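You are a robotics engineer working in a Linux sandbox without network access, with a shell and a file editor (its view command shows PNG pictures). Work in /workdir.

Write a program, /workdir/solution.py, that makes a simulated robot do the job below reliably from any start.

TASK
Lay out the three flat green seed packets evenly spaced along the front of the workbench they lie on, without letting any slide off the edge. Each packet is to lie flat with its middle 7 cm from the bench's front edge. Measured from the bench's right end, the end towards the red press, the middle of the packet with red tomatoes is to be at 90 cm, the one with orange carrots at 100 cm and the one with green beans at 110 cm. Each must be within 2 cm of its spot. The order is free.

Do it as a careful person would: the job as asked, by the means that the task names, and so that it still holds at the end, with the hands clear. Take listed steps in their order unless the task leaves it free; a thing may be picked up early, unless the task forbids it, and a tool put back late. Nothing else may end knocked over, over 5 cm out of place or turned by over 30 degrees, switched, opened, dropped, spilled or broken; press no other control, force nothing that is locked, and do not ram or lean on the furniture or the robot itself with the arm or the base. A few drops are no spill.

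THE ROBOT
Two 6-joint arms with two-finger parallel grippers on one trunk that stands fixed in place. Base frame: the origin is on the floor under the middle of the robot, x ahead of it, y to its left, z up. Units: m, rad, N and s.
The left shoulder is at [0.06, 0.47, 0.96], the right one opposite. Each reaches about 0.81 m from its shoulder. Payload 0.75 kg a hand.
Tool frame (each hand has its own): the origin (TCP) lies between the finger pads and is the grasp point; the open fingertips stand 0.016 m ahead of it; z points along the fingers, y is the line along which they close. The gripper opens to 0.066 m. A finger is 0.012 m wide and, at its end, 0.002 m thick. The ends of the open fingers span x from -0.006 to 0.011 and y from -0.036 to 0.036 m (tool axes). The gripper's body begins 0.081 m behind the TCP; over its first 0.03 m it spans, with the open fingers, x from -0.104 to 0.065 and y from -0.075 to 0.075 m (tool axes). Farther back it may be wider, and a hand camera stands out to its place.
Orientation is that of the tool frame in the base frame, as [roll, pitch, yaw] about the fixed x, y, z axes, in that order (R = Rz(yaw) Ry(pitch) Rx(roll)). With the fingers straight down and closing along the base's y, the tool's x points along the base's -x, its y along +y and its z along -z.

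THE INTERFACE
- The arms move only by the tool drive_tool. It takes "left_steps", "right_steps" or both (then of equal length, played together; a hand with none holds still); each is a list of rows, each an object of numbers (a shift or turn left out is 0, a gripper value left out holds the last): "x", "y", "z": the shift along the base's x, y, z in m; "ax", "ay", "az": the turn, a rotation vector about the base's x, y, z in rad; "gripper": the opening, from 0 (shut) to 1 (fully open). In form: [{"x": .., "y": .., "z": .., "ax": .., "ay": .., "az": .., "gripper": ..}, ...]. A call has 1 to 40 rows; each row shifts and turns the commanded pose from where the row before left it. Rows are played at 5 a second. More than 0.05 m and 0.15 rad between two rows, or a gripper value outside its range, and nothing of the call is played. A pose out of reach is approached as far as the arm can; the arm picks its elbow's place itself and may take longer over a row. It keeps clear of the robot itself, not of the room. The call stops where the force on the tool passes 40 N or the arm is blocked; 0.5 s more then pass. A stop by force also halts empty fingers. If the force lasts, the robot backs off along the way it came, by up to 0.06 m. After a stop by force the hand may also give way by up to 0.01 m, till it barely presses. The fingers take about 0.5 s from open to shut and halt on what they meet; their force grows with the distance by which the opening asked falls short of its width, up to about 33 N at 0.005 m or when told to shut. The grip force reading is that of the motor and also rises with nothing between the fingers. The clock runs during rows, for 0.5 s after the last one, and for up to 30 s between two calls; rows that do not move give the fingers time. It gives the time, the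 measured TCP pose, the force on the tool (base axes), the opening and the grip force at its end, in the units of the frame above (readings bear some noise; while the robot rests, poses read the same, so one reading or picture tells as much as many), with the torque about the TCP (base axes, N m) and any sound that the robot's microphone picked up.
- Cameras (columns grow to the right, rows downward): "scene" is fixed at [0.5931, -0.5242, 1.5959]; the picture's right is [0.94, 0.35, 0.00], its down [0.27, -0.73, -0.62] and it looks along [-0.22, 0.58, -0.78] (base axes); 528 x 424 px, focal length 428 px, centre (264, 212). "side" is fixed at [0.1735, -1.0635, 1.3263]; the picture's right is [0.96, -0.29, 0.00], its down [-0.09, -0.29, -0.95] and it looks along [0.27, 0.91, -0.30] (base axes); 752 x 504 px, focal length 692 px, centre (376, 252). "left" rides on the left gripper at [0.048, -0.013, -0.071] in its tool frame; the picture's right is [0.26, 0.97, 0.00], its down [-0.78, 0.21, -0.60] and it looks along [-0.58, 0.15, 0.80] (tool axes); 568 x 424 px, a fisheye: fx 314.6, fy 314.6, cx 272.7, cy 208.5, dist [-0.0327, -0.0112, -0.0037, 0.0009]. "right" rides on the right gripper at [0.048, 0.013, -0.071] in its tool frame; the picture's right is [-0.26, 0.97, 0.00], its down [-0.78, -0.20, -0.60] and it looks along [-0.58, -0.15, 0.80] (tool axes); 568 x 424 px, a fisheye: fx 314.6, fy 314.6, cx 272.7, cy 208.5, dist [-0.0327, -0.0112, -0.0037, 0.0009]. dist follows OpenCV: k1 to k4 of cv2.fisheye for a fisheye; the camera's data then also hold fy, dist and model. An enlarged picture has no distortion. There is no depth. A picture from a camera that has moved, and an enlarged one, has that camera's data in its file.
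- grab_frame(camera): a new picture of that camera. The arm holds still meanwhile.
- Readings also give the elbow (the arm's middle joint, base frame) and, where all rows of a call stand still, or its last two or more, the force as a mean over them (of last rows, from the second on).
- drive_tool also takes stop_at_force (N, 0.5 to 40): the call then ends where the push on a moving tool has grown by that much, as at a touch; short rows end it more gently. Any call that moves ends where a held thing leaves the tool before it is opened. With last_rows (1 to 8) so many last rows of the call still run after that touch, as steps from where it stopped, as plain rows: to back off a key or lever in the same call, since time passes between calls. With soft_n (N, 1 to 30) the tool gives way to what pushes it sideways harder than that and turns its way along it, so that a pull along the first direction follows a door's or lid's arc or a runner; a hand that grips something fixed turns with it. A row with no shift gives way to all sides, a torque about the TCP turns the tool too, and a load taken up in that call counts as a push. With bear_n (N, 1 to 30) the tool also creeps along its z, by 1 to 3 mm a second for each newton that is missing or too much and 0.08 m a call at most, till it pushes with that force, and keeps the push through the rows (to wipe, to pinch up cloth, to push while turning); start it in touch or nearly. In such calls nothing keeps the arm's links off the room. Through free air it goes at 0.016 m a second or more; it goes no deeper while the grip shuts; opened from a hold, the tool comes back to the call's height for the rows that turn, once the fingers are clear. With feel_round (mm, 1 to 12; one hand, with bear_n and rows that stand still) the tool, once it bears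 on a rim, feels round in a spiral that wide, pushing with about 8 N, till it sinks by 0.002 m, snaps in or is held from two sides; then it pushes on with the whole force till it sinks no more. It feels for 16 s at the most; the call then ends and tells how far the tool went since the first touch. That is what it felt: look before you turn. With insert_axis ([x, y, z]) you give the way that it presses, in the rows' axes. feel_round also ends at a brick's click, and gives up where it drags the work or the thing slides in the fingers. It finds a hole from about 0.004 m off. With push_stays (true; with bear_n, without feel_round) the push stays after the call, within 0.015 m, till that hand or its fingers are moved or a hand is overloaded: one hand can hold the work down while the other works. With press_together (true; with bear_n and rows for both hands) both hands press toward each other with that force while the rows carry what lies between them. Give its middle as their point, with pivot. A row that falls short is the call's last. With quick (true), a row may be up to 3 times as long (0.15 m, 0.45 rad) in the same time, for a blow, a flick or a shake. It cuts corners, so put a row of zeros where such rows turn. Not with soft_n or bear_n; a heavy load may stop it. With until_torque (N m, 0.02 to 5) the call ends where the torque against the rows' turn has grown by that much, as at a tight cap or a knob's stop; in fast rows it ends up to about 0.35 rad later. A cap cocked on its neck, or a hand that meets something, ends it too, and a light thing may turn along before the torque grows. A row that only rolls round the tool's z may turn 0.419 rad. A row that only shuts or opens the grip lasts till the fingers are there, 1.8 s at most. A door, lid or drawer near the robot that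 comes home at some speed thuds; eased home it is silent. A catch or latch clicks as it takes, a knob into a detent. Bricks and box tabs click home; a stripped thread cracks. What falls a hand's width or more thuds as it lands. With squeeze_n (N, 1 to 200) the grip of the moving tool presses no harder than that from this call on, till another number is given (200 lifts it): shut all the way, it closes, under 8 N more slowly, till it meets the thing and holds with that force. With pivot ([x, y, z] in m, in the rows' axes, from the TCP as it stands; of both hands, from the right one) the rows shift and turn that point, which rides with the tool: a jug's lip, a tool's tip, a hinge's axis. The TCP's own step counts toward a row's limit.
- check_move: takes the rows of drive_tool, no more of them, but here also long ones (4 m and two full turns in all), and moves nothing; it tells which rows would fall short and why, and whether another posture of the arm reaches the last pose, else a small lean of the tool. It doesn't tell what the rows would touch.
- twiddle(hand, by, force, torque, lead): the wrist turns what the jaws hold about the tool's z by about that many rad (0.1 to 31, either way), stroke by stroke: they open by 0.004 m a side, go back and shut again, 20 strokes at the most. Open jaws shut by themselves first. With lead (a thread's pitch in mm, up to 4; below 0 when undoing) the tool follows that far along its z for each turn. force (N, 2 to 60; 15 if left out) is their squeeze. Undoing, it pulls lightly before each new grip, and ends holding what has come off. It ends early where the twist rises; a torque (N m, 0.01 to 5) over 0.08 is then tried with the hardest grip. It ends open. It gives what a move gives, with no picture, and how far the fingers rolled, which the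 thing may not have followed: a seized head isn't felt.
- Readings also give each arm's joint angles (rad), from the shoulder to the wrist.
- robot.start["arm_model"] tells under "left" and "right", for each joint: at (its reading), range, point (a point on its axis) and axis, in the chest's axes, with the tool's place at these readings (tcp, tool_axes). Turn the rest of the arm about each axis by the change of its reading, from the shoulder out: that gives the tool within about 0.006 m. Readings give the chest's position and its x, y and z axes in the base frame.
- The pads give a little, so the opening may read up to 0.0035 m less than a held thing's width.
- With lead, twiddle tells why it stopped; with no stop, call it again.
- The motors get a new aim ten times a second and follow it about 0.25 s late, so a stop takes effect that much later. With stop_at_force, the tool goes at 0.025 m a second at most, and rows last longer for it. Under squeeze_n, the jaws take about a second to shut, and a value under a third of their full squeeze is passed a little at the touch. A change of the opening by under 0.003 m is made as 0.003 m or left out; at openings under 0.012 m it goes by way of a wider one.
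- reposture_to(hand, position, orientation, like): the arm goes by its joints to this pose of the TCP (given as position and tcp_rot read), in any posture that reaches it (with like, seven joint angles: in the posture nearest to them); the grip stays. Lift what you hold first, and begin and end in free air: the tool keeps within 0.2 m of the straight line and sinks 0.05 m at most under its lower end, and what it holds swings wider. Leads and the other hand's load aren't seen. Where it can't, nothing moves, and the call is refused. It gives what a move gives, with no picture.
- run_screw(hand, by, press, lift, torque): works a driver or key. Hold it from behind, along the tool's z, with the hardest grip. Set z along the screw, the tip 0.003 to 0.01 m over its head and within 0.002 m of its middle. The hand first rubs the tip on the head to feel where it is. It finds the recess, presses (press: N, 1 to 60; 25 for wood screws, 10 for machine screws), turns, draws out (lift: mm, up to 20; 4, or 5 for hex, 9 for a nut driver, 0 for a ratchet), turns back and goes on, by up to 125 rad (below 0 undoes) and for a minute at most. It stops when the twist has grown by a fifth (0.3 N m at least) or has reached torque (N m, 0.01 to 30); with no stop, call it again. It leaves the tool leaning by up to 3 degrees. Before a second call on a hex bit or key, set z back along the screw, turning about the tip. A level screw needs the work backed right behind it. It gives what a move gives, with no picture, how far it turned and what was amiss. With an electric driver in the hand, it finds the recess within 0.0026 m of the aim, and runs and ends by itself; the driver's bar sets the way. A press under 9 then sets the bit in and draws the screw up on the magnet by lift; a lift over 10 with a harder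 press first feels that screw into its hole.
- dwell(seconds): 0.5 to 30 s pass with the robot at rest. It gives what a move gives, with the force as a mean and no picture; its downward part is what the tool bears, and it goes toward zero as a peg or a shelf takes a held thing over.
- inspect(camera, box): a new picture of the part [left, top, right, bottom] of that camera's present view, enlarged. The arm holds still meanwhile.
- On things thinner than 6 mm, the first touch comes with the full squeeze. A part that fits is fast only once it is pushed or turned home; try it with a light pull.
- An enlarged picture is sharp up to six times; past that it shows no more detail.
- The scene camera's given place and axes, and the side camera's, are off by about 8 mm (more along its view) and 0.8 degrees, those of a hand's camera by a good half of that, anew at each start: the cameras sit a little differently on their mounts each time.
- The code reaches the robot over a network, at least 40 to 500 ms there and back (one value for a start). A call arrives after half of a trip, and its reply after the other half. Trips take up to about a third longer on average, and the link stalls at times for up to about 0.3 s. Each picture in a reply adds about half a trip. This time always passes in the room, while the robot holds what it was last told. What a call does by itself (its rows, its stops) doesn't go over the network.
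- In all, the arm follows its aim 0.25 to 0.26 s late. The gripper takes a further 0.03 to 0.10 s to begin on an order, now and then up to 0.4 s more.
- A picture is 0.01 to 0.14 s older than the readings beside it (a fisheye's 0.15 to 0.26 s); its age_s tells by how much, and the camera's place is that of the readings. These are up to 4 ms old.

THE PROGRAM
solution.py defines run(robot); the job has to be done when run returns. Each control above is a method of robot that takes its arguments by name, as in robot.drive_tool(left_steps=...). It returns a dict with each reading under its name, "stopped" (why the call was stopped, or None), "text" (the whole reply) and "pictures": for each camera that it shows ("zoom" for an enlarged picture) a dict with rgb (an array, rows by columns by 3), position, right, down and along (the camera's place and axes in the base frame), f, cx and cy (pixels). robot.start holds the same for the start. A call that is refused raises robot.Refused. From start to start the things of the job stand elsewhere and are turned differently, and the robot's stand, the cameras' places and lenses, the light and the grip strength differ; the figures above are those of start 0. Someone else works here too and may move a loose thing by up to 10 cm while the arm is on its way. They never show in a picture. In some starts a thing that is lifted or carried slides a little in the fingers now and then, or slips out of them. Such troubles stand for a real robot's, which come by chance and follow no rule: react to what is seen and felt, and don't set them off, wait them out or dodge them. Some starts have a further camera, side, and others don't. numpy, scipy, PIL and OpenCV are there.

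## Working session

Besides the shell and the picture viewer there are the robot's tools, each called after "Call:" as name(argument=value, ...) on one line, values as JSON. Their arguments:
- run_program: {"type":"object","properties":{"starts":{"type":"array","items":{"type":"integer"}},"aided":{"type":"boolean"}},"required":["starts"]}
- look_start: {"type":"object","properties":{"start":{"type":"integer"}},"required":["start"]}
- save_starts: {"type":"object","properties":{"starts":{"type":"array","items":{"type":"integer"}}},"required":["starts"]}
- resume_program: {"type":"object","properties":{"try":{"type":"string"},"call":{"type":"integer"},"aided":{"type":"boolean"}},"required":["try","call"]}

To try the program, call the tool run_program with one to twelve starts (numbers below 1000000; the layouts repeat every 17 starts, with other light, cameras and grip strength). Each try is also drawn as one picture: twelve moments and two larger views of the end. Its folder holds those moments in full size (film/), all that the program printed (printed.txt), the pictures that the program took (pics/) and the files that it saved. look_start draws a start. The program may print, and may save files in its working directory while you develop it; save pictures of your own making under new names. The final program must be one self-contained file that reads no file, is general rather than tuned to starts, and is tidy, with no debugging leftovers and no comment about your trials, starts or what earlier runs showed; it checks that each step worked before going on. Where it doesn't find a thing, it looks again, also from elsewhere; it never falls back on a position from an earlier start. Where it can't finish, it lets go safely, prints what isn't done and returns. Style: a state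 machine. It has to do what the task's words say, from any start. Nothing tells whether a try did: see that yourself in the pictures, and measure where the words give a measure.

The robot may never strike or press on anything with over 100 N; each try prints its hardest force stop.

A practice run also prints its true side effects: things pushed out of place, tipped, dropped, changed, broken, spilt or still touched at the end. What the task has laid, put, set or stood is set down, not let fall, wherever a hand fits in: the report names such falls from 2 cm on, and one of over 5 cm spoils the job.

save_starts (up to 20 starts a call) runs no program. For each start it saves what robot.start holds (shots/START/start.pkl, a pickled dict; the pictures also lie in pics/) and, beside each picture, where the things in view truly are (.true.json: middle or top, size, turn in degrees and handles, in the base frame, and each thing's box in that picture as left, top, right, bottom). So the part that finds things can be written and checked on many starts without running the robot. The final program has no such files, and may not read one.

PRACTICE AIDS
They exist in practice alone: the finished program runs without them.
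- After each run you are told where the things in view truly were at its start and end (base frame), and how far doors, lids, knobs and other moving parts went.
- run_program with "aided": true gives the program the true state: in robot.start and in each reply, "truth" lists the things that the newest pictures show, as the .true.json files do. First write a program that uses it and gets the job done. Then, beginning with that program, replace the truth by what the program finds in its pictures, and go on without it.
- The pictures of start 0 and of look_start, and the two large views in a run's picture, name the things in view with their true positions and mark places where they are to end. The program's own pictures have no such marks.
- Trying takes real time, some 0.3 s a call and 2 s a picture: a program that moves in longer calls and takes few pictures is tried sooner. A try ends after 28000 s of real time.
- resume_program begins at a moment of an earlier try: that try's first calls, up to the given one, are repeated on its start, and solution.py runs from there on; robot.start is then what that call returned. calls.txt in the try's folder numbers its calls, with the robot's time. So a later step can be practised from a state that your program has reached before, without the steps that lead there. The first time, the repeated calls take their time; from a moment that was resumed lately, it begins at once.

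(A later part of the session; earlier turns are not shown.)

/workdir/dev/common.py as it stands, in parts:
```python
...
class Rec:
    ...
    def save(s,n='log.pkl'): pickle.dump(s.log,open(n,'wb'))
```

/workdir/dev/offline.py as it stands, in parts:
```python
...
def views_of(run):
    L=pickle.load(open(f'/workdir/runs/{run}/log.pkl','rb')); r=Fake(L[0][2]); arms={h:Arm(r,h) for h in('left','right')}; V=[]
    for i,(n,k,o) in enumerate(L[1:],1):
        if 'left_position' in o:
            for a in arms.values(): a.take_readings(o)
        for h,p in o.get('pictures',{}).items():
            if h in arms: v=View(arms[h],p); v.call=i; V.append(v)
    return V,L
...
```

Call:
run_program(starts=[133,129,1003,2004,3005,4006,5007,6008,7009,8010])

```text
start 133: the program ran to its end; ended at 143 s after 93 calls; force stops 0; side effects: none; picture: runs/019_start133/film.png
truly, at the start (base frame, m): seed packet middle [0.585, -0.073, 0.861], turned -90.0 degrees; machine bench top [0.55, 0.03, 0.86], turned -90.0 degrees; seed packet middle [0.535, -0.158, 0.861], turned -90.0 degrees; seed packet middle [0.55, 0.275, 0.861], turned -90.0 degrees; wire wheel shield middle [0.617, 0.2, 1.105], turned to -0.0 degrees (shut 0.0, open 80.0); bench grinder stop button middle [0.648, 0.32, 0.91], slid to -0.0 (shut 0.0, open 0.003); wire wheel middle [0.73, 0.2, 1.01], turned to 0.0 degrees (shut 0.0, open 360.0); bench grinder start button middle [0.648, 0.38, 0.91], slid to -0.0 (shut 0.0, open 0.003); disc sander power switch middle [0.723, -0.28, 0.889], turned to -9.0 degrees (shut -9.0, open 9.0)
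truly, at the end (base frame, m): seed packet middle [0.547, 0.031, 0.861], turned -89.0 degrees; machine bench top [0.55, 0.03, 0.86], turned -90.0 degrees; seed packet middle [0.548, -0.065, 0.861], turned -90.0 degrees; seed packet middle [0.551, 0.128, 0.861], turned -91.0 degrees; wire wheel shield middle [0.617, 0.2, 1.105], turned to -0.0 degrees (shut 0.0, open 80.0); bench grinder stop button middle [0.648, 0.32, 0.91], slid to -0.0 (shut 0.0, open 0.003); wire wheel middle [0.73, 0.2, 1.01], turned to 0.0 degrees (shut 0.0, open 360.0); bench grinder start button middle [0.648, 0.38, 0.91], slid to -0.0 (shut 0.0, open 0.003); grinding wheel shield middle [0.662, 0.5, 1.159], turned to 80.0 degrees (shut 0.0, open 80.0)
truly, parts that move: wire wheel shield turns from 0 (shut) to 80 (open) degrees: -0 at the start, -0 to -0 on the way, -0 at the end; bench grinder stop button slides from 0 (shut) to 3 (open) mm: -0 at the start, -0 to -0 on the way, -0 at the end; wire wheel turns from 0 (shut) to 360 (open) degrees: 0 at the start, 0 to 0 on the way, 0 at the end; bench grinder start button slides from 0 (shut) to 3 (open) mm: -0 at the start, -0 to -0 on the way, -0 at the end; disc sander power switch turns from -9 (shut) to 9 (open) degrees: -9 at the start, -9 to -9 on the way, -9 at the end; grinding wheel shield turns from 0 (shut) to 80 (open) degrees: 80 at the start, 80 to 80 on the way, 80 at the end; nail slides from 0 (shut) to 23 (open) mm: 0 at the start, 0 to 0 on the way, 0 at the end; grinding wheel turns from 0 (shut) to 360 (open) degrees: 0 at the start, 0 to 0 on the way, 0 at the end
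Done: the packet with tomatoes is seen 5 mm from its spot.
Done: the packet with carrots is seen 2 mm from its spot.
Done: the packet with beans is seen 3 mm from its spot.

start 129: the program ran to its end; ended at 147 s after 98 calls; force stops 0; side effects: none; picture: runs/019_start129/film.png
truly, at the start (base frame, m): seed packet middle [0.596, -0.107, 0.861], turned -90.0 degrees; machine bench top [0.6, -0.02, 0.86], turned -90.0 degrees; seed packet middle [0.585, -0.2, 0.861], turned -90.0 degrees; seed packet middle [0.589, 0.215, 0.861], turned -90.0 degrees; wire wheel shield middle [0.667, 0.15, 1.105], turned to -0.0 degrees (shut 0.0, open 80.0); bench grinder stop button middle [0.698, 0.27, 0.91], slid to -0.0 (shut 0.0, open 0.003); bench grinder start button middle [0.698, 0.33, 0.91], slid to -0.0 (shut 0.0, open 0.003); pressed bearing middle [0.66, -0.9, 0.91], slid to 0.0 (shut 0.0, open 0.011); bearing housing middle [0.66, -0.9, 0.882], turned -90.0 degrees; wire wheel middle [0.78, 0.15, 1.01], turned to 0.0 degrees (shut 0.0, open 360.0); arbor press ram middle [0.74, -0.74, 1.096], slid to -0.0 (shut 0.0, open 0.067)
truly, at the end (base frame, m): seed packet middle [0.598, -0.015, 0.861], turned -89.0 degrees; machine bench top [0.6, -0.02, 0.86], turned -90.0 degrees; seed packet middle [0.597, -0.114, 0.861], turned -89.0 degrees; seed packet middle [0.601, 0.08, 0.861], turned -91.0 degrees; wire wheel shield middle [0.667, 0.15, 1.105], turned to -0.0 degrees (shut 0.0, open 80.0); bench grinder stop button middle [0.698, 0.27, 0.91], slid to -0.0 (shut 0.0, open 0.003); wire wheel middle [0.78, 0.15, 1.01], turned to 0.0 degrees (shut 0.0, open 360.0); bench grinder start button middle [0.698, 0.33, 0.91],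 slid to -0.0 (shut 0.0, open 0.003); grinding wheel shield middle [0.712, 0.45, 1.159], turned to 80.0 degrees (shut 0.0, open 80.0); sanding disc middle [0.83, -0.24, 1.05], turned to 0.0 degrees (shut 0.0, open 360.0)
truly, parts that move: wire wheel shield turns from 0 (shut) to 80 (open) degrees: -0 at the start, -0 to -0 on the way, -0 at the end; bench grinder stop button slides from 0 (shut) to 3 (open) mm: -0 at the start, -0 to -0 on the way, -0 at the end; bench grinder start button slides from 0 (shut) to 3 (open) mm: -0 at the start, -0 to -0 on the way, -0 at the end; pressed bearing slides from 0 (shut) to 11 (open) mm: 0 at the start, 0 to 0 on the way, 0 at the end; wire wheel turns from 0 (shut) to 360 (open) degrees: 0 at the start, 0 to 0 on the way, 0 at the end; arbor press ram slides from 0 (shut) to 67 (open) mm: -0 at the start, -0 to -0 on the way, -0 at the end; nail slides from 0 (shut) to 23 (open) mm: 0 at the start, 0 to 0 on the way, 0 at the end; grinding wheel shield turns from 0 (shut) to 80 (open) degrees: 80 at the start, 80 to 80 on the way, 80 at the end
Done: the packet with tomatoes is seen 6 mm from its spot.
Done: the packet with carrots is seen 5 mm from its spot.
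Done: the packet with beans is seen 2 mm from its spot.

start 1003: the program ran to its end; ended at 165 s after 96 calls; force stops 0; side effects: none; picture: runs/019_start1003/film.png
truly, at the start (base frame, m): seed packet middle [0.547, -0.035, 0.861], turned -90.0 degrees; machine bench top [0.55, 0.03, 0.86], turned -90.0 degrees; seed packet middle [0.562, -0.239, 0.861], turned -90.0 degrees; seed packet middle [0.537, 0.27, 0.861], turned -90.0 degrees; wire wheel shield middle [0.617, 0.2, 1.105], turned to -0.0 degrees (shut 0.0, open 80.0); bench grinder stop button middle [0.648, 0.32, 0.91], slid to -0.0 (shut 0.0, open 0.003); bench grinder start button middle [0.648, 0.38, 0.91], slid to -0.0 (shut 0.0, open 0.003); wire wheel middle [0.73, 0.2, 1.01], turned to 0.0 degrees (shut 0.0, open 360.0); disc sander power switch middle [0.723, -0.28, 0.889], turned to -9.0 degrees (shut -9.0, open 9.0)
truly, at the end (base frame, m): seed packet middle [0.55, 0.033, 0.861], turned -91.0 degrees; machine bench top [0.55, 0.03, 0.86], turned -90.0 degrees; seed packet middle [0.549, -0.068, 0.861], turned -88.0 degrees; seed packet middle [0.551, 0.125, 0.861], turned -90.0 degrees; wire wheel shield middle [0.617, 0.2, 1.105], turned to -0.0 degrees (shut 0.0, open 80.0); bench grinder stop button middle [0.648, 0.32, 0.91], slid to -0.0 (shut 0.0, open 0.003); wire wheel middle [0.73, 0.2, 1.01], turned to 0.0 degrees (shut 0.0, open 360.0); bench grinder start button middle [0.648, 0.38, 0.91], slid to -0.0 (shut 0.0, open 0.003); grinding wheel shield middle [0.662, 0.5, 1.159], turned to 80.0 degrees (shut 0.0, open 80.0); sanding disc middle [0.78, -0.19, 1.05], turned to 0.0 degrees (shut 0.0, open 360.0)
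truly, parts that move: wire wheel shield turns from 0 (shut) to 80 (open) degrees: -0 at the start, -0 to -0 on the way, -0 at the end; bench grinder stop button slides from 0 (shut) to 3 (open) mm: -0 at the start, -0 to -0 on the way, -0 at the end; bench grinder start button slides from 0 (shut) to 3 (open) mm: -0 at the start, -0 to -0 on the way, -0 at the end; wire wheel turns from 0 (shut) to 360 (open) degrees: 0 at the start, 0 to 0 on the way, 0 at the end; disc sander power switch turns from -9 (shut) to 9 (open) degrees: -9 at the start, -9 to -9 on the way, -9 at the end; grinding wheel shield turns from 0 (shut) to 80 (open) degrees: 80 at the start, 80 to 80 on the way, 80 at the end; nail slides from 0 (shut) to 23 (open) mm: 0 at the start, 0 to 0 on the way, 0 at the end; grinding wheel turns from 0 (shut) to 360 (open) degrees: 0 at the start, 0 to 0 on the way, 0 at the end
Done: the packet with tomatoes is seen 3 mm from its spot.
Done: the packet with carrots is seen 5 mm from its spot.
Done: the packet with beans is seen 4 mm from its spot.

start 2004: the program ran to its end; ended at 163 s after 112 calls; force stops 0; side effects: none; picture: runs/019_start2004/film.png
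truly, at the start (base frame, m): seed packet middle [0.538, -0.042, 0.861], turned -90.0 degrees; machine bench top [0.55, 0.03, 0.86], turned -90.0 degrees; seed packet middle [0.564, -0.205, 0.861], turned -90.0 degrees; seed packet middle [0.548, 0.296, 0.861], turned -90.0 degrees; pressed bearing middle [0.61, -0.85, 0.91], slid to 0.0 (shut 0.0, open 0.011); bearing housing middle [0.61, -0.85, 0.882], turned -90.0 degrees; arbor press ram middle [0.69, -0.69, 1.096], slid to -0.0 (shut 0.0, open 0.067); wire wheel shield middle [0.617, 0.2, 1.105], turned to -0.0 degrees (shut 0.0, open 80.0); bench grinder stop button middle [0.648, 0.32, 0.91], slid to -0.0 (shut 0.0, open 0.003); machine bench top right drawer middle [0.685, -0.645, 0.737], slid to 0.0 (shut 0.0, open 0.424); wire wheel middle [0.73, 0.2, 1.01], turned to 0.0 degrees (shut 0.0, open 360.0); bench grinder start button middle [0.648, 0.38, 0.91], slid to -0.0 (shut 0.0, open 0.003)
truly, at the end (base frame, m): seed packet middle [0.552, 0.032, 0.861], turned -90.0 degrees; machine bench top [0.55, 0.03, 0.86], turned -90.0 degrees; seed packet middle [0.55, -0.069, 0.861], turned -89.0 degrees; seed packet middle [0.551, 0.125, 0.861], turned -90.0 degrees; wire wheel shield middle [0.617, 0.2, 1.105], turned to -0.0 degrees (shut 0.0, open 80.0); bench grinder stop button middle [0.648, 0.32, 0.91], slid to -0.0 (shut 0.0, open 0.003); wire wheel middle [0.73, 0.2, 1.01], turned to 0.0 degrees (shut 0.0, open 360.0); bench grinder start button middle [0.648, 0.38, 0.91], slid to -0.0 (shut 0.0, open 0.003); grinding wheel shield middle [0.662, 0.5, 1.159], turned to 80.0 degrees (shut 0.0, open 80.0); sanding disc middle [0.78, -0.19, 1.05], turned to 0.0 degrees (shut 0.0, open 360.0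)
truly, parts that move: pressed bearing slides from 0 (shut) to 11 (open) mm: 0 at the start, 0 to 0 on the way, 0 at the end; arbor press ram slides from 0 (shut) to 67 (open) mm: -0 at the start, -0 to -0 on the way, -0 at the end; wire wheel shield turns from 0 (shut) to 80 (open) degrees: -0 at the start, -0 to -0 on the way, -0 at the end; bench grinder stop button slides from 0 (shut) to 3 (open) mm: -0 at the start, -0 to -0 on the way, -0 at the end; machine bench top right drawer slides from 0 (shut) to 424 (open) mm: 0 at the start, 0 to 0 on the way, 0 at the end; wire wheel turns from 0 (shut) to 360 (open) degrees: 0 at the start, 0 to 0 on the way, 0 at the end; bench grinder start button slides from 0 (shut) to 3 (open) mm: -0 at the start, -0 to -0 on the way, -0 at the end; grinding wheel shield turns from 0 (shut) to 80 (open) degrees: 80 at the start, 80 to 80 on the way, 80 at the end
Trouble: the packet with beans no longer lies where it was seen.
Done: the packet with tomatoes is seen 4 mm from its spot.
Done: the packet with carrots is seen 5 mm from its spot.
Done: the packet with beans is seen 3 mm from its spot.

start 3005: the program ran to its end; ended at 178 s after 117 calls; force stops 0; side effects: none; picture: runs/019_start3005/film.png
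truly, at the start (base frame, m): seed packet middle [0.602, -0.153, 0.861], turned -90.0 degrees; machine bench top [0.6, -0.02, 0.86], turned -90.0 degrees; seed packet middle [0.626, -0.35, 0.861], turned -90.0 degrees; seed packet middle [0.647, 0.227, 0.861], turned -90.0 degrees; wire wheel shield middle [0.667, 0.15, 1.105], turned to -0.0 degrees (shut 0.0, open 80.0); bench grinder stop button middle [0.698, 0.27, 0.91], slid to -0.0 (shut 0.0, open 0.003); bench grinder start button middle [0.698, 0.33, 0.91], slid to -0.0 (shut 0.0, open 0.003); wire wheel middle [0.78, 0.15, 1.01], turned to 0.0 degrees (shut 0.0, open 360.0)
truly, at the end (base frame, m): seed packet middle [0.598, -0.016, 0.861], turned -89.0 degrees; machine bench top [0.6, -0.02, 0.86], turned -90.0 degrees; seed packet middle [0.598, -0.116, 0.861], turned -87.0 degrees; seed packet middle [0.601, 0.079, 0.861], turned -91.0 degrees; wire wheel shield middle [0.667, 0.15, 1.105], turned to -0.0 degrees (shut 0.0, open 80.0); bench grinder stop button middle [0.698, 0.27, 0.91], slid to -0.0 (shut 0.0, open 0.003); wire wheel middle [0.78, 0.15, 1.01], turned to 0.0 degrees (shut 0.0, open 360.0); bench grinder start button middle [0.698, 0.33, 0.91], slid to -0.0 (shut 0.0, open 0.003)
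truly, parts that move: wire wheel shield turns from 0 (shut) to 80 (open) degrees: -0 at the start, -0 to -0 on the way, -0 at the end; bench grinder stop button slides from 0 (shut) to 3 (open) mm: -0 at the start, -0 to -0 on the way, -0 at the end; bench grinder start button slides from 0 (shut) to 3 (open) mm: -0 at the start, -0 to -0 on the way, -0 at the end; wire wheel turns from 0 (shut) to 360 (open) degrees: 0 at the start, 0 to 0 on the way, 0 at the end; nail slides from 0 (shut) to 23 (open) mm: 0 at the start, 0 to 0 on the way, 0 at the end; grinding wheel shield turns from 0 (shut) to 80 (open) degrees: 80 at the start, 80 to 80 on the way, 80 at the end; grinding wheel turns from 0 (shut) to 360 (open) degrees: 0 at the start, 0 to 0 on the way, 0 at the end; arbor press ram slides from 0 (shut) to 67 (open) mm: -0 at the start, -0 to -0 on the way, -0 at the end
Trouble: the packet with carrots no longer lies where it was seen.
Done: the packet with tomatoes is seen 4 mm from its spot.
Done: the packet with carrots is seen 4 mm from its spot.
Done: the packet with beans is seen 2 mm from its spot.

start 4006: the program ran to its end; ended at 141 s after 97 calls; force stops 0; side effects: none; picture: runs/019_start4006/film.png
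truly, at the start (base frame, m): seed packet middle [0.563, -0.099, 0.861], turned -90.0 degrees; machine bench top [0.55, -0.02, 0.86], turned -90.0 degrees; seed packet middle [0.543, -0.203, 0.861], turned -90.0 degrees; seed packet middle [0.544, 0.245, 0.861], turned -90.0 degrees; wire wheel shield middle [0.617, 0.15, 1.105], turned to -0.0 degrees (shut 0.0, open 80.0); pressed bearing middle [0.61, -0.9, 0.91], slid to 0.0 (shut 0.0, open 0.011); arbor press ram middle [0.69, -0.74, 1.096], slid to -0.0 (shut 0.0, open 0.067); bearing housing middle [0.61, -0.9, 0.882], turned -90.0 degrees; bench grinder stop button middle [0.648, 0.27, 0.91], slid to -0.0 (shut 0.0, open 0.003)
truly, at the end (base frame, m): seed packet middle [0.549, -0.018, 0.861], turned -89.0 degrees; machine bench top [0.55, -0.02, 0.86], turned -90.0 degrees; seed packet middle [0.551, -0.119, 0.861], turned -90.0 degrees; seed packet middle [0.549, 0.075, 0.861], turned -92.0 degrees; wire wheel shield middle [0.617, 0.15, 1.105], turned to -0.0 degrees (shut 0.0, open 80.0); bench grinder stop button middle [0.648, 0.27, 0.91], slid to -0.0 (shut 0.0, open 0.003); wire wheel middle [0.73, 0.15, 1.01], turned to 0.0 degrees (shut 0.0, open 360.0); bench grinder start button middle [0.648, 0.33, 0.91], slid to -0.0 (shut 0.0, open 0.003); grinding wheel shield middle [0.662, 0.45, 1.159], turned to 80.0 degrees (shut 0.0, open 80.0); sanding disc middle [0.78, -0.24, 1.05], turned to 0.0 degrees (shut 0.0, open 360.0)
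truly, parts that move: wire wheel shield turns from 0 (shut) to 80 (open) degrees: -0 at the start, -0 to -0 on the way, -0 at the end; pressed bearing slides from 0 (shut) to 11 (open) mm: 0 at the start, 0 to 0 on the way, 0 at the end; arbor press ram slides from 0 (shut) to 67 (open) mm: -0 at the start, -0 to -0 on the way, -0 at the end; bench grinder stop button slides from 0 (shut) to 3 (open) mm: -0 at the start, -0 to -0 on the way, -0 at the end; grinding wheel shield turns from 0 (shut) to 80 (open) degrees: 80 at the start, 80 to 80 on the way, 80 at the end; nail slides from 0 (shut) to 23 (open) mm: 0 at the start, 0 to 0 on the way, 0 at the end; bench grinder start button slides from 0 (shut) to 3 (open) mm: -0 at the start, -0 to -0 on the way, -0 at the end; grinding wheel turns from 0 (shut) to 360 (open) degrees: 0 at the start, 0 to 0 on the way, 0 at the end
Done: the packet with tomatoes is seen 2 mm from its spot.
Done: the packet with carrots is seen 3 mm from its spot.
Done: the packet with beans is seen 5 mm from its spot.

start 5007: the program ran to its end; ended at 162 s after 114 calls; force stops 0; side effects: none; picture: runs/019_start5007/film.png
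truly, at the start (base frame, m): seed packet middle [0.54, -0.095, 0.861], turned -90.0 degrees; machine bench top [0.55, -0.02, 0.86], turned -90.0 degrees; seed packet middle [0.571, -0.262, 0.861], turned -90.0 degrees; seed packet middle [0.522, 0.224, 0.861], turned -90.0 degrees; wire wheel shield middle [0.617, 0.15, 1.105], turned to -0.0 degrees (shut 0.0, open 80.0); bench grinder stop button middle [0.648, 0.27, 0.91], slid to -0.0 (shut 0.0, open 0.003); pressed bearing middle [0.61, -0.9, 0.91], slid to 0.0 (shut 0.0, open 0.011); arbor press ram middle [0.69, -0.74, 1.096], slid to -0.0 (shut 0.0, open 0.067); bearing housing middle [0.61, -0.9, 0.882], turned -90.0 degrees; bench grinder start button middle [0.648, 0.33, 0.91], slid to -0.0 (shut 0.0, open 0.003); wire wheel middle [0.73, 0.15, 1.01], turned to 0.0 degrees (shut 0.0, open 360.0)
truly, at the end (base frame, m): seed packet middle [0.549, -0.019, 0.861], turned -90.0 degrees; machine bench top [0.55, -0.02, 0.86], turned -90.0 degrees; seed packet middle [0.551, -0.119, 0.861], turned -89.0 degrees; seed packet middle [0.55, 0.077, 0.861], turned -90.0 degrees; wire wheel shield middle [0.617, 0.15, 1.105], turned to -0.0 degrees (shut 0.0, open 80.0); bench grinder stop button middle [0.648, 0.27, 0.91], slid to -0.0 (shut 0.0, open 0.003); wire wheel middle [0.73, 0.15, 1.01], turned to 0.0 degrees (shut 0.0, open 360.0); bench grinder start button middle [0.648, 0.33, 0.91], slid to -0.0 (shut 0.0, open 0.003); grinding wheel shield middle [0.662, 0.45, 1.159], turned to 80.0 degrees (shut 0.0, open 80.0); sanding disc middle [0.78, -0.24, 1.05], turned to 0.0 degrees (shut 0.0, open 360.0)
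truly, parts that move: wire wheel shield turns from 0 (shut) to 80 (open) degrees: -0 at the start, -0 to -0 on the way, -0 at the end; bench grinder stop button slides from 0 (shut) to 3 (open) mm: -0 at the start, -0 to -0 on the way, -0 at the end; pressed bearing slides from 0 (shut) to 11 (open) mm: 0 at the start, 0 to 0 on the way, 0 at the end; arbor press ram slides from 0 (shut) to 67 (open) mm: -0 at the start, -0 to -0 on the way, -0 at the end; bench grinder start button slides from 0 (shut) to 3 (open) mm: -0 at the start, -0 to -0 on the way, -0 at the end; wire wheel turns from 0 (shut) to 360 (open) degrees: 0 at the start, 0 to 0 on the way, 0 at the end; grinding wheel shield turns from 0 (shut) to 80 (open) degrees: 80 at the start, 80 to 80 on the way, 80 at the end; nail slides from 0 (shut) to 23 (open) mm: 0 at the start, 0 to 0 on the way, 0 at the end
Trouble: the packet with beans no longer lies where it was seen.
Done: the packet with tomatoes is seen 2 mm from its spot.
Done: the packet with carrots is seen 2 mm from its spot.
Done: the packet with beans is seen 2 mm from its spot.

start 6008: the program ran to its end; ended at 184 s after 99 calls; force stops 0; side effects: none; picture: runs/019_start6008/film.png
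truly, at the start (base frame, m): seed packet middle [0.58, -0.167, 0.861], turned -90.0 degrees; machine bench top [0.55, -0.02, 0.86], turned -90.0 degrees; seed packet middle [0.554, -0.338, 0.861], turned -90.0 degrees; seed packet middle [0.557, 0.212, 0.861], turned -90.0 degrees; wire wheel shield middle [0.617, 0.15, 1.105], turned to -0.0 degrees (shut 0.0, open 80.0); bench grinder stop button middle [0.648, 0.27, 0.91], slid to -0.0 (shut 0.0, open 0.003)
truly, at the end (base frame, m): seed packet middle [0.548, -0.018, 0.861], turned -89.0 degrees; machine bench top [0.55, -0.02, 0.86], turned -90.0 degrees; seed packet middle [0.549, -0.117, 0.861], turned -89.0 degrees; seed packet middle [0.549, 0.075, 0.861], turned -91.0 degrees; wire wheel shield middle [0.617, 0.15, 1.105], turned to -0.0 degrees (shut 0.0, open 80.0); bench grinder stop button middle [0.648, 0.27, 0.91], slid to -0.0 (shut 0.0, open 0.003); wire wheel middle [0.73, 0.15, 1.01], turned to 0.0 degrees (shut 0.0, open 360.0); bench grinder start button middle [0.648, 0.33, 0.91], slid to -0.0 (shut 0.0, open 0.003); sanding disc middle [0.78, -0.24, 1.05], turned to 0.0 degrees (shut 0.0, open 360.0); grinding wheel shield middle [0.662, 0.45, 1.159], turned to 80.0 degrees (shut 0.0, open 80.0)
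truly, parts that move: wire wheel shield turns from 0 (shut) to 80 (open) degrees: -0 at the start, -0 to -0 on the way, -0 at the end; bench grinder stop button slides from 0 (shut) to 3 (open) mm: -0 at the start, -0 to -0 on the way, -0 at the end; grinding wheel shield turns from 0 (shut) to 80 (open) degrees: 80 at the start, 80 to 80 on the way, 80 at the end; nail slides from 0 (shut) to 23 (open) mm: 0 at the start, 0 to 0 on the way, 0 at the end; bench grinder start button slides from 0 (shut) to 3 (open) mm: -0 at the start, -0 to -0 on the way, -0 at the end; grinding wheel turns from 0 (shut) to 360 (open) degrees: 0 at the start, 0 to 0 on the way, 0 at the end; wire wheel turns from 0 (shut) to 360 (open) degrees: 0 at the start, 0 to 0 on the way, 0 at the end; sanding disc turns from 0 (shut) to 360 (open) degrees: 0 at the start, 0 to 0 on the way, 0 at the end
Done: the packet with tomatoes is seen 5 mm from its spot.
Done: the packet with carrots is seen 3 mm from its spot.
Done: the packet with beans is seen 3 mm from its spot.

start 7009: the program ran to its end; ended at 235 s after 167 calls; force stops 0; side effects: none; picture: runs/019_start7009/film.png
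truly, at the start (base frame, m): seed packet middle [0.589, -0.108, 0.861], turned -90.0 degrees; machine bench top [0.6, 0.03, 0.86], turned -90.0 degrees; seed packet middle [0.583, -0.29, 0.861], turned -90.0 degrees; seed packet middle [0.585, 0.295, 0.861], turned -90.0 degrees; wire wheel shield middle [0.667, 0.2, 1.105], turned to -0.0 degrees (shut 0.0, open 80.0); pressed bearing middle [0.66, -0.85, 0.91], slid to 0.0 (shut 0.0, open 0.011); bearing housing middle [0.66, -0.85, 0.882], turned -90.0 degrees; bench grinder stop button middle [0.698, 0.32, 0.91], slid to -0.0 (shut 0.0, open 0.003); arbor press ram middle [0.74, -0.69, 1.096], slid to -0.0 (shut 0.0, open 0.067); wire wheel middle [0.78, 0.2, 1.01], turned to 0.0 degrees (shut 0.0, open 360.0)
truly, at the end (base frame, m): seed packet middle [0.599, 0.028, 0.861], turned -90.0 degrees; machine bench top [0.6, 0.03, 0.86], turned -90.0 degrees; seed packet middle [0.601, -0.069, 0.861], turned -90.0 degrees; seed packet middle [0.599, 0.123, 0.861], turned -90.0 degrees; wire wheel shield middle [0.667, 0.2, 1.105], turned to -0.0 degrees (shut 0.0, open 80.0); bench grinder stop button middle [0.698, 0.32, 0.91], slid to -0.0 (shut 0.0, open 0.003); wire wheel middle [0.78, 0.2, 1.01], turned to 0.0 degrees (shut 0.0, open 360.0); bench grinder start button middle [0.698, 0.38, 0.91], slid to -0.0 (shut 0.0, open 0.003); grinding wheel shield middle [0.713, 0.5, 1.159], turned to 80.0 degrees (shut 0.0, open 80.0); sanding disc middle [0.83, -0.19, 1.05], turned to 0.0 degrees (shut 0.0, open 360.0)
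truly, parts that move: wire wheel shield turns from 0 (shut) to 80 (open) degrees: -0 at the start, -0 to -0 on the way, -0 at the end; pressed bearing slides from 0 (shut) to 11 (open) mm: 0 at the start, 0 to 0 on the way, 0 at the end; bench grinder stop button slides from 0 (shut) to 3 (open) mm: -0 at the start, -0 to -0 on the way, -0 at the end; arbor press ram slides from 0 (shut) to 67 (open) mm: -0 at the start, -0 to -0 on the way, -0 at the end; wire wheel turns from 0 (shut) to 360 (open) degrees: 0 at the start, 0 to 0 on the way, 0 at the end; grinding wheel shield turns from 0 (shut) to 80 (open) degrees: 80 at the start, 80 to 80 on the way, 80 at the end; nail slides from 0 (shut) to 23 (open) mm: 0 at the start, 0 to 0 on the way, 0 at the end; bench grinder start button slides from 0 (shut) to 3 (open) mm: -0 at the start, -0 to -0 on the way, -0 at the end
Trouble: the packet with beans no longer lies where it was seen.
Done: the packet with tomatoes is seen 2 mm from its spot.
Done: the packet with carrots is seen 2 mm from its spot.
Done: the packet with beans is seen 6 mm from its spot.

start 8010: the program ran to its end; ended at 138 s after 97 calls; force stops 0; side effects: none; picture: runs/019_start8010/film.png
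truly, at the start (base frame, m): seed packet middle [0.628, -0.117, 0.861], turned -90.0 degrees; machine bench top [0.6, -0.02, 0.86], turned -90.0 degrees; seed packet middle [0.583, -0.347, 0.861], turned -90.0 degrees; seed packet middle [0.592, 0.212, 0.861], turned -90.0 degrees; wire wheel shield middle [0.667, 0.15, 1.105], turned to -0.0 degrees (shut 0.0, open 80.0); bench grinder stop button middle [0.698, 0.27, 0.91], slid to -0.0 (shut 0.0, open 0.003); bench grinder start button middle [0.698, 0.33, 0.91], slid to -0.0 (shut 0.0, open 0.003); wire wheel middle [0.78, 0.15, 1.01], turned to 0.0 degrees (shut 0.0, open 360.0)
truly, at the end (base frame, m): seed packet middle [0.6, -0.018, 0.861], turned -89.0 degrees; machine bench top [0.6, -0.02, 0.86], turned -90.0 degrees; seed packet middle [0.602, -0.119, 0.861], turned -91.0 degrees; seed packet middle [0.599, 0.076, 0.861], turned -90.0 degrees; wire wheel shield middle [0.667, 0.15, 1.105], turned to -0.0 degrees (shut 0.0, open 80.0); bench grinder stop button middle [0.698, 0.27, 0.91], slid to -0.0 (shut 0.0, open 0.003); wire wheel middle [0.78, 0.15, 1.01], turned to 0.0 degrees (shut 0.0, open 360.0); bench grinder start button middle [0.698, 0.33, 0.91], slid to -0.0 (shut 0.0, open 0.003); grinding wheel shield middle [0.712, 0.45, 1.159], turned to 80.0 degrees (shut 0.0, open 80.0); sanding disc middle [0.83, -0.24, 1.05], turned to 0.0 degrees (shut 0.0, open 360.0)
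truly, parts that move: wire wheel shield turns from 0 (shut) to 80 (open) degrees: -0 at the start, -0 to -0 on the way, -0 at the end; bench grinder stop button slides from 0 (shut) to 3 (open) mm: -0 at the start, -0 to -0 on the way, -0 at the end; bench grinder start button slides from 0 (shut) to 3 (open) mm: -0 at the start, -0 to -0 on the way, -0 at the end; wire wheel turns from 0 (shut) to 360 (open) degrees: 0 at the start, 0 to 0 on the way, 0 at the end; grinding wheel shield turns from 0 (shut) to 80 (open) degrees: 80 at the start, 80 to 80 on the way, 80 at the end; grinding wheel turns from 0 (shut) to 360 (open) degrees: 0 at the start, 0 to 0 on the way, 0 at the end; arbor press ram slides from 0 (shut) to 67 (open) mm: -0 at the start, -0 to -0 on the way, -0 at the end; pressed bearing slides from 0 (shut) to 11 (open) mm: 0 at the start, 0 to 0 on the way, 0 at the end
Done: the packet with tomatoes is seen 3 mm from its spot.
Done: the packet with carrots is seen 3 mm from its spot.
Done: the packet with beans is seen 2 mm from its spot.
```

```bash
cd /workdir; for s in 2004 3005 5007; do echo == $s; grep -B5 -A2 '^recover' runs/019_start$s/trace.txt | grep '^look\|^confirm'; done; echo == 7009; grep -v '^recover\|^lift' runs/019_start7009/trace.txt; grep -h -o 'maxF [0-9]*' runs/019_*/trace.txt runs/018_*/trace.txt | sort -k2 -n | uniq -c | tail -5
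```

```text
== 2004
look calls 25-28 17s beans [  68.3 1268. ] 0 carrots [ 58.1 930.6] 0 tomatoes [ 84.3 767.7] 0
confirm calls 39-39 1s  peek [0.  0.  0.1 0. ] [-2.   0.3]
look calls 42-45 8s beans [ 101.5 1311.5] -0 carrots [ 58.2 930.4] -0 tomatoes [ 84.4 767.4] 0
== 3005
look calls 48-51 11s beans [  70.8 1098.5] -1 carrots [ 72.3 866.5] -0 tomatoes [ 96.2 669.9] 0
confirm calls 63-63 1s  peek [0. 0. 0. 0.] [0. 0.]
look calls 67-70 9s beans [  71.  1098.6] -1 carrots [ 87.4 927.7] -0 tomatoes [ 96.1 669.6] -0
== 5007
look calls 25-28 26s beans [  42.4 1244.6] -0 carrots [ 60.3 925.8] -0 tomatoes [ 91.6 758.9] 0
confirm calls 40-40 3s  peek [0.6 0.1 0.3 0. ] [5.7 0.5]
look calls 43-46 17s beans [  45.2 1244.3] 0 carrots [ 60.2 925.7] -0 tomatoes [ 91.1 758.6] -0
== 7009
survey calls 1-18 78s [ 530.2 -964.3  861.5] yaw 0.0055 th 0.0289
refine calls 19-24 42s [ 538.1 -965.1  860.3] yaw 0.0064 th 0.0363
look calls 25-28 25s beans [  55.3 1266.4] 0 carrots [ 59.1 862.5] -0 tomatoes [ 53.1 680.3] -0
plan calls 29-28 0s beans left off [-20.3  15. ] way [  55.3 1266.4   70.  1251.6   70.  1100. ]
approach calls 29-31 16s tip [  35.2 1281.9   18.3] up 1 maxF 15
press calls 32-39 17s tip [  35.  1282.1   -1.7] up 14 maxF 20
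confirm calls 40-40 2s  peek [0. 0. 0. 0.] [0. 0.]
look calls 44-47 17s beans [  71.8 1201.8] 1 carrots [ 58.8 862.4] -0 tomatoes [ 53.2 680.2] -0
plan calls 48-47 0s beans left off [-30.  15.] way [  71.8 1201.8   70.  1200.    70.  1100. ]
approach calls 48-50 13s tip [  39.9 1216.6   19. ] up 1 maxF 15
press calls 51-58 14s tip [  40.8 1217.3    0.3] up 14 maxF 17
confirm calls 59-59 2s  peek [0.8 0.2 1.  0. ] [ 0.5 -2.6]
drag calls 60-63 16s tip [  39.  1115.     0.4] up 14 maxF 20
look calls 67-70 11s beans [  69.3 1094.3] -0 carrots [ 58.6 862.5] 0 tomatoes [ 53.  680.3] -0
plan calls 71-70 0s carrots right off [-23.6 -15. ] way [ 58.6 862.5  70.  873.9  70.  977.1]
approach calls 71-75 14s tip [ 36.4 847.8  18.5] up -5 maxF 21
press calls 76-84 12s tip [ 35.5 845.1   1.2] up 14 maxF 18
confirm calls 85-85 1s  peek [1.  0.1 0.  1. ] [-0.6 -1.9]
drag calls 86-89 10s tip [ 47.8 959.1   1.4] up 14 maxF 29
look calls 94-97 9s beans [  68.9 1094.4] 0 carrots [ 68.1 981.4] 0 tomatoes [ 52.8 680.1] -0
plan calls 98-97 0s carrots left off [-30.  15.] way [  68.1  981.4   70.   983.3   70.  1000. ]
approach calls 98-100 9s tip [ 38.4 995.1  18.5] up -1 maxF 25
press calls 101-109 11s tip [ 38.4 995.9   0.6] up 17 maxF 25
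confirm calls 110-110 1s  peek [1.  0.1 0.8 0.2] [ 0.3 -4.4]
drag calls 111-113 5s tip [  39.8 1013.6    0.5] up 17 maxF 25
look calls 118-121 9s beans [  68.9 1094.3] -0 carrots [  71.8 1007. ] 0 tomatoes [ 52.9 680.2] -0
plan calls 122-121 0s carrots left off [-30.  15.] way [  71.8 1007.    70.  1005.2   70.  1000. ]
approach calls 122-124 8s tip [  41.4 1022.4   18.5] up -3 maxF 21
press calls 125-132 9s tip [  42.4 1023.8    0.8] up 12 maxF 23
confirm calls 133-133 1s  peek [1.  0.  0.7 0.2] [ 0.2 -4.6]
drag calls 134-136 4s tip [  41.5 1016.3    0.9] up 11 maxF 22
look calls 140-143 9s beans [  69.  1094.4] -0 carrots [ 69.1 998.6] 1 tomatoes [ 52.9 680.3] 0
plan calls 144-143 0s tomatoes right off [-17.9 -15. ] way [ 52.9 680.3  70.  697.4  70.  900. ]
approach calls 144-146 9s tip [ 34.8 663.8  21.2] up -1 maxF 15
press calls 147-153 9s tip [ 35.7 663.2   1.2] up 7 maxF 16
confirm calls 154-154 1s  peek [0.6 0.2 0.1 1. ] [-0.7 -0.9]
drag calls 155-160 17s tip [ 53.4 883.5   1.5] up 7 maxF 25
look calls 164-167 9s beans [  68.9 1094.3] -0 carrots [ 68.9 998.4] 0 tomatoes [ 71.3 902. ] 1
plan calls 168-167 0s 
report calls 168-167 0s 
      6 maxF 23
     10 maxF 24
      8 maxF 25
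      4 maxF 26
      2 maxF 29
```

View /workdir/runs/019_start7009/film.png

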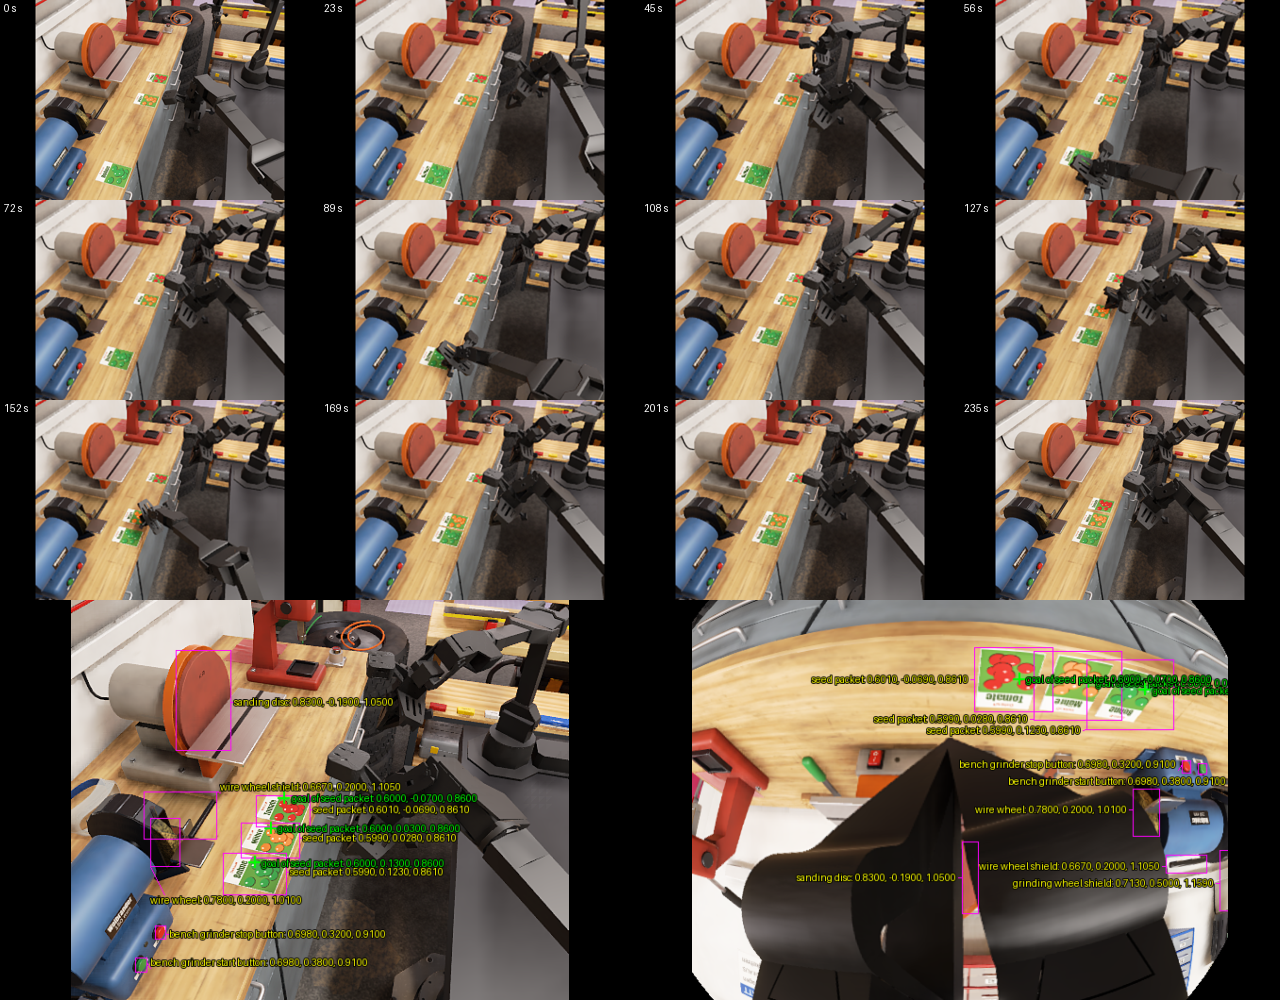

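```bash
cd /workdir && grep -v '^recover\|^lift' runs/019_start5007/trace.txt | sed -n 3,14p; python3 - <<'E'
import sys; sys.path.insert(0,'/workdir/dev')
from offline import *
V,L=views_of('019_start5007')
from PIL import Image
c=[v for v in V if v.read.place[2]<1.0][:2]; print([v.call for v in c])
Image.fromarray(np.hstack([np.asarray(v.rgb,np.uint8) for v in c])).save('/tmp/t.png')
E
```

```text
look calls 25-28 26s beans [  42.4 1244.6] -0 carrots [ 60.3 925.8] -0 tomatoes [ 91.6 758.9] 0
plan calls 29-28 0s beans left off [-7.4 15. ] way [  42.4 1244.6   70.  1217.1   70.  1100. ]
approach calls 29-31 18s tip [  35.5 1260.2   20.2] up 1 maxF 15
press calls 32-39 18s tip [  36.1 1261.     0.4] up 13 maxF 18
confirm calls 40-40 3s  peek [0.6 0.1 0.3 0. ] [5.7 0.5]
look calls 43-46 17s beans [  45.2 1244.3] 0 carrots [ 60.2 925.7] -0 tomatoes [ 91.1 758.6] -0
plan calls 47-46 0s beans left off [-10.2  15. ] way [  45.2 1244.3   70.  1219.5   70.  1100. ]
approach calls 47-49 14s tip [  35.9 1259.3   20.2] up 1 maxF 15
press calls 50-57 14s tip [  36.5 1260.     0.4] up 13 maxF 15
confirm calls 58-58 2s  peek [0.6 0.2 0.4 0. ] [6.2 0.3]
drag calls 59-62 17s tip [  61.2 1116.1    0. ] up 14 maxF 20
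look calls 66-69 11s beans [  70.7 1098.1] 0 carrots [ 60.6 925.6] -0 tomatoes [ 91.2 758.7] -0
[40, 58]
```

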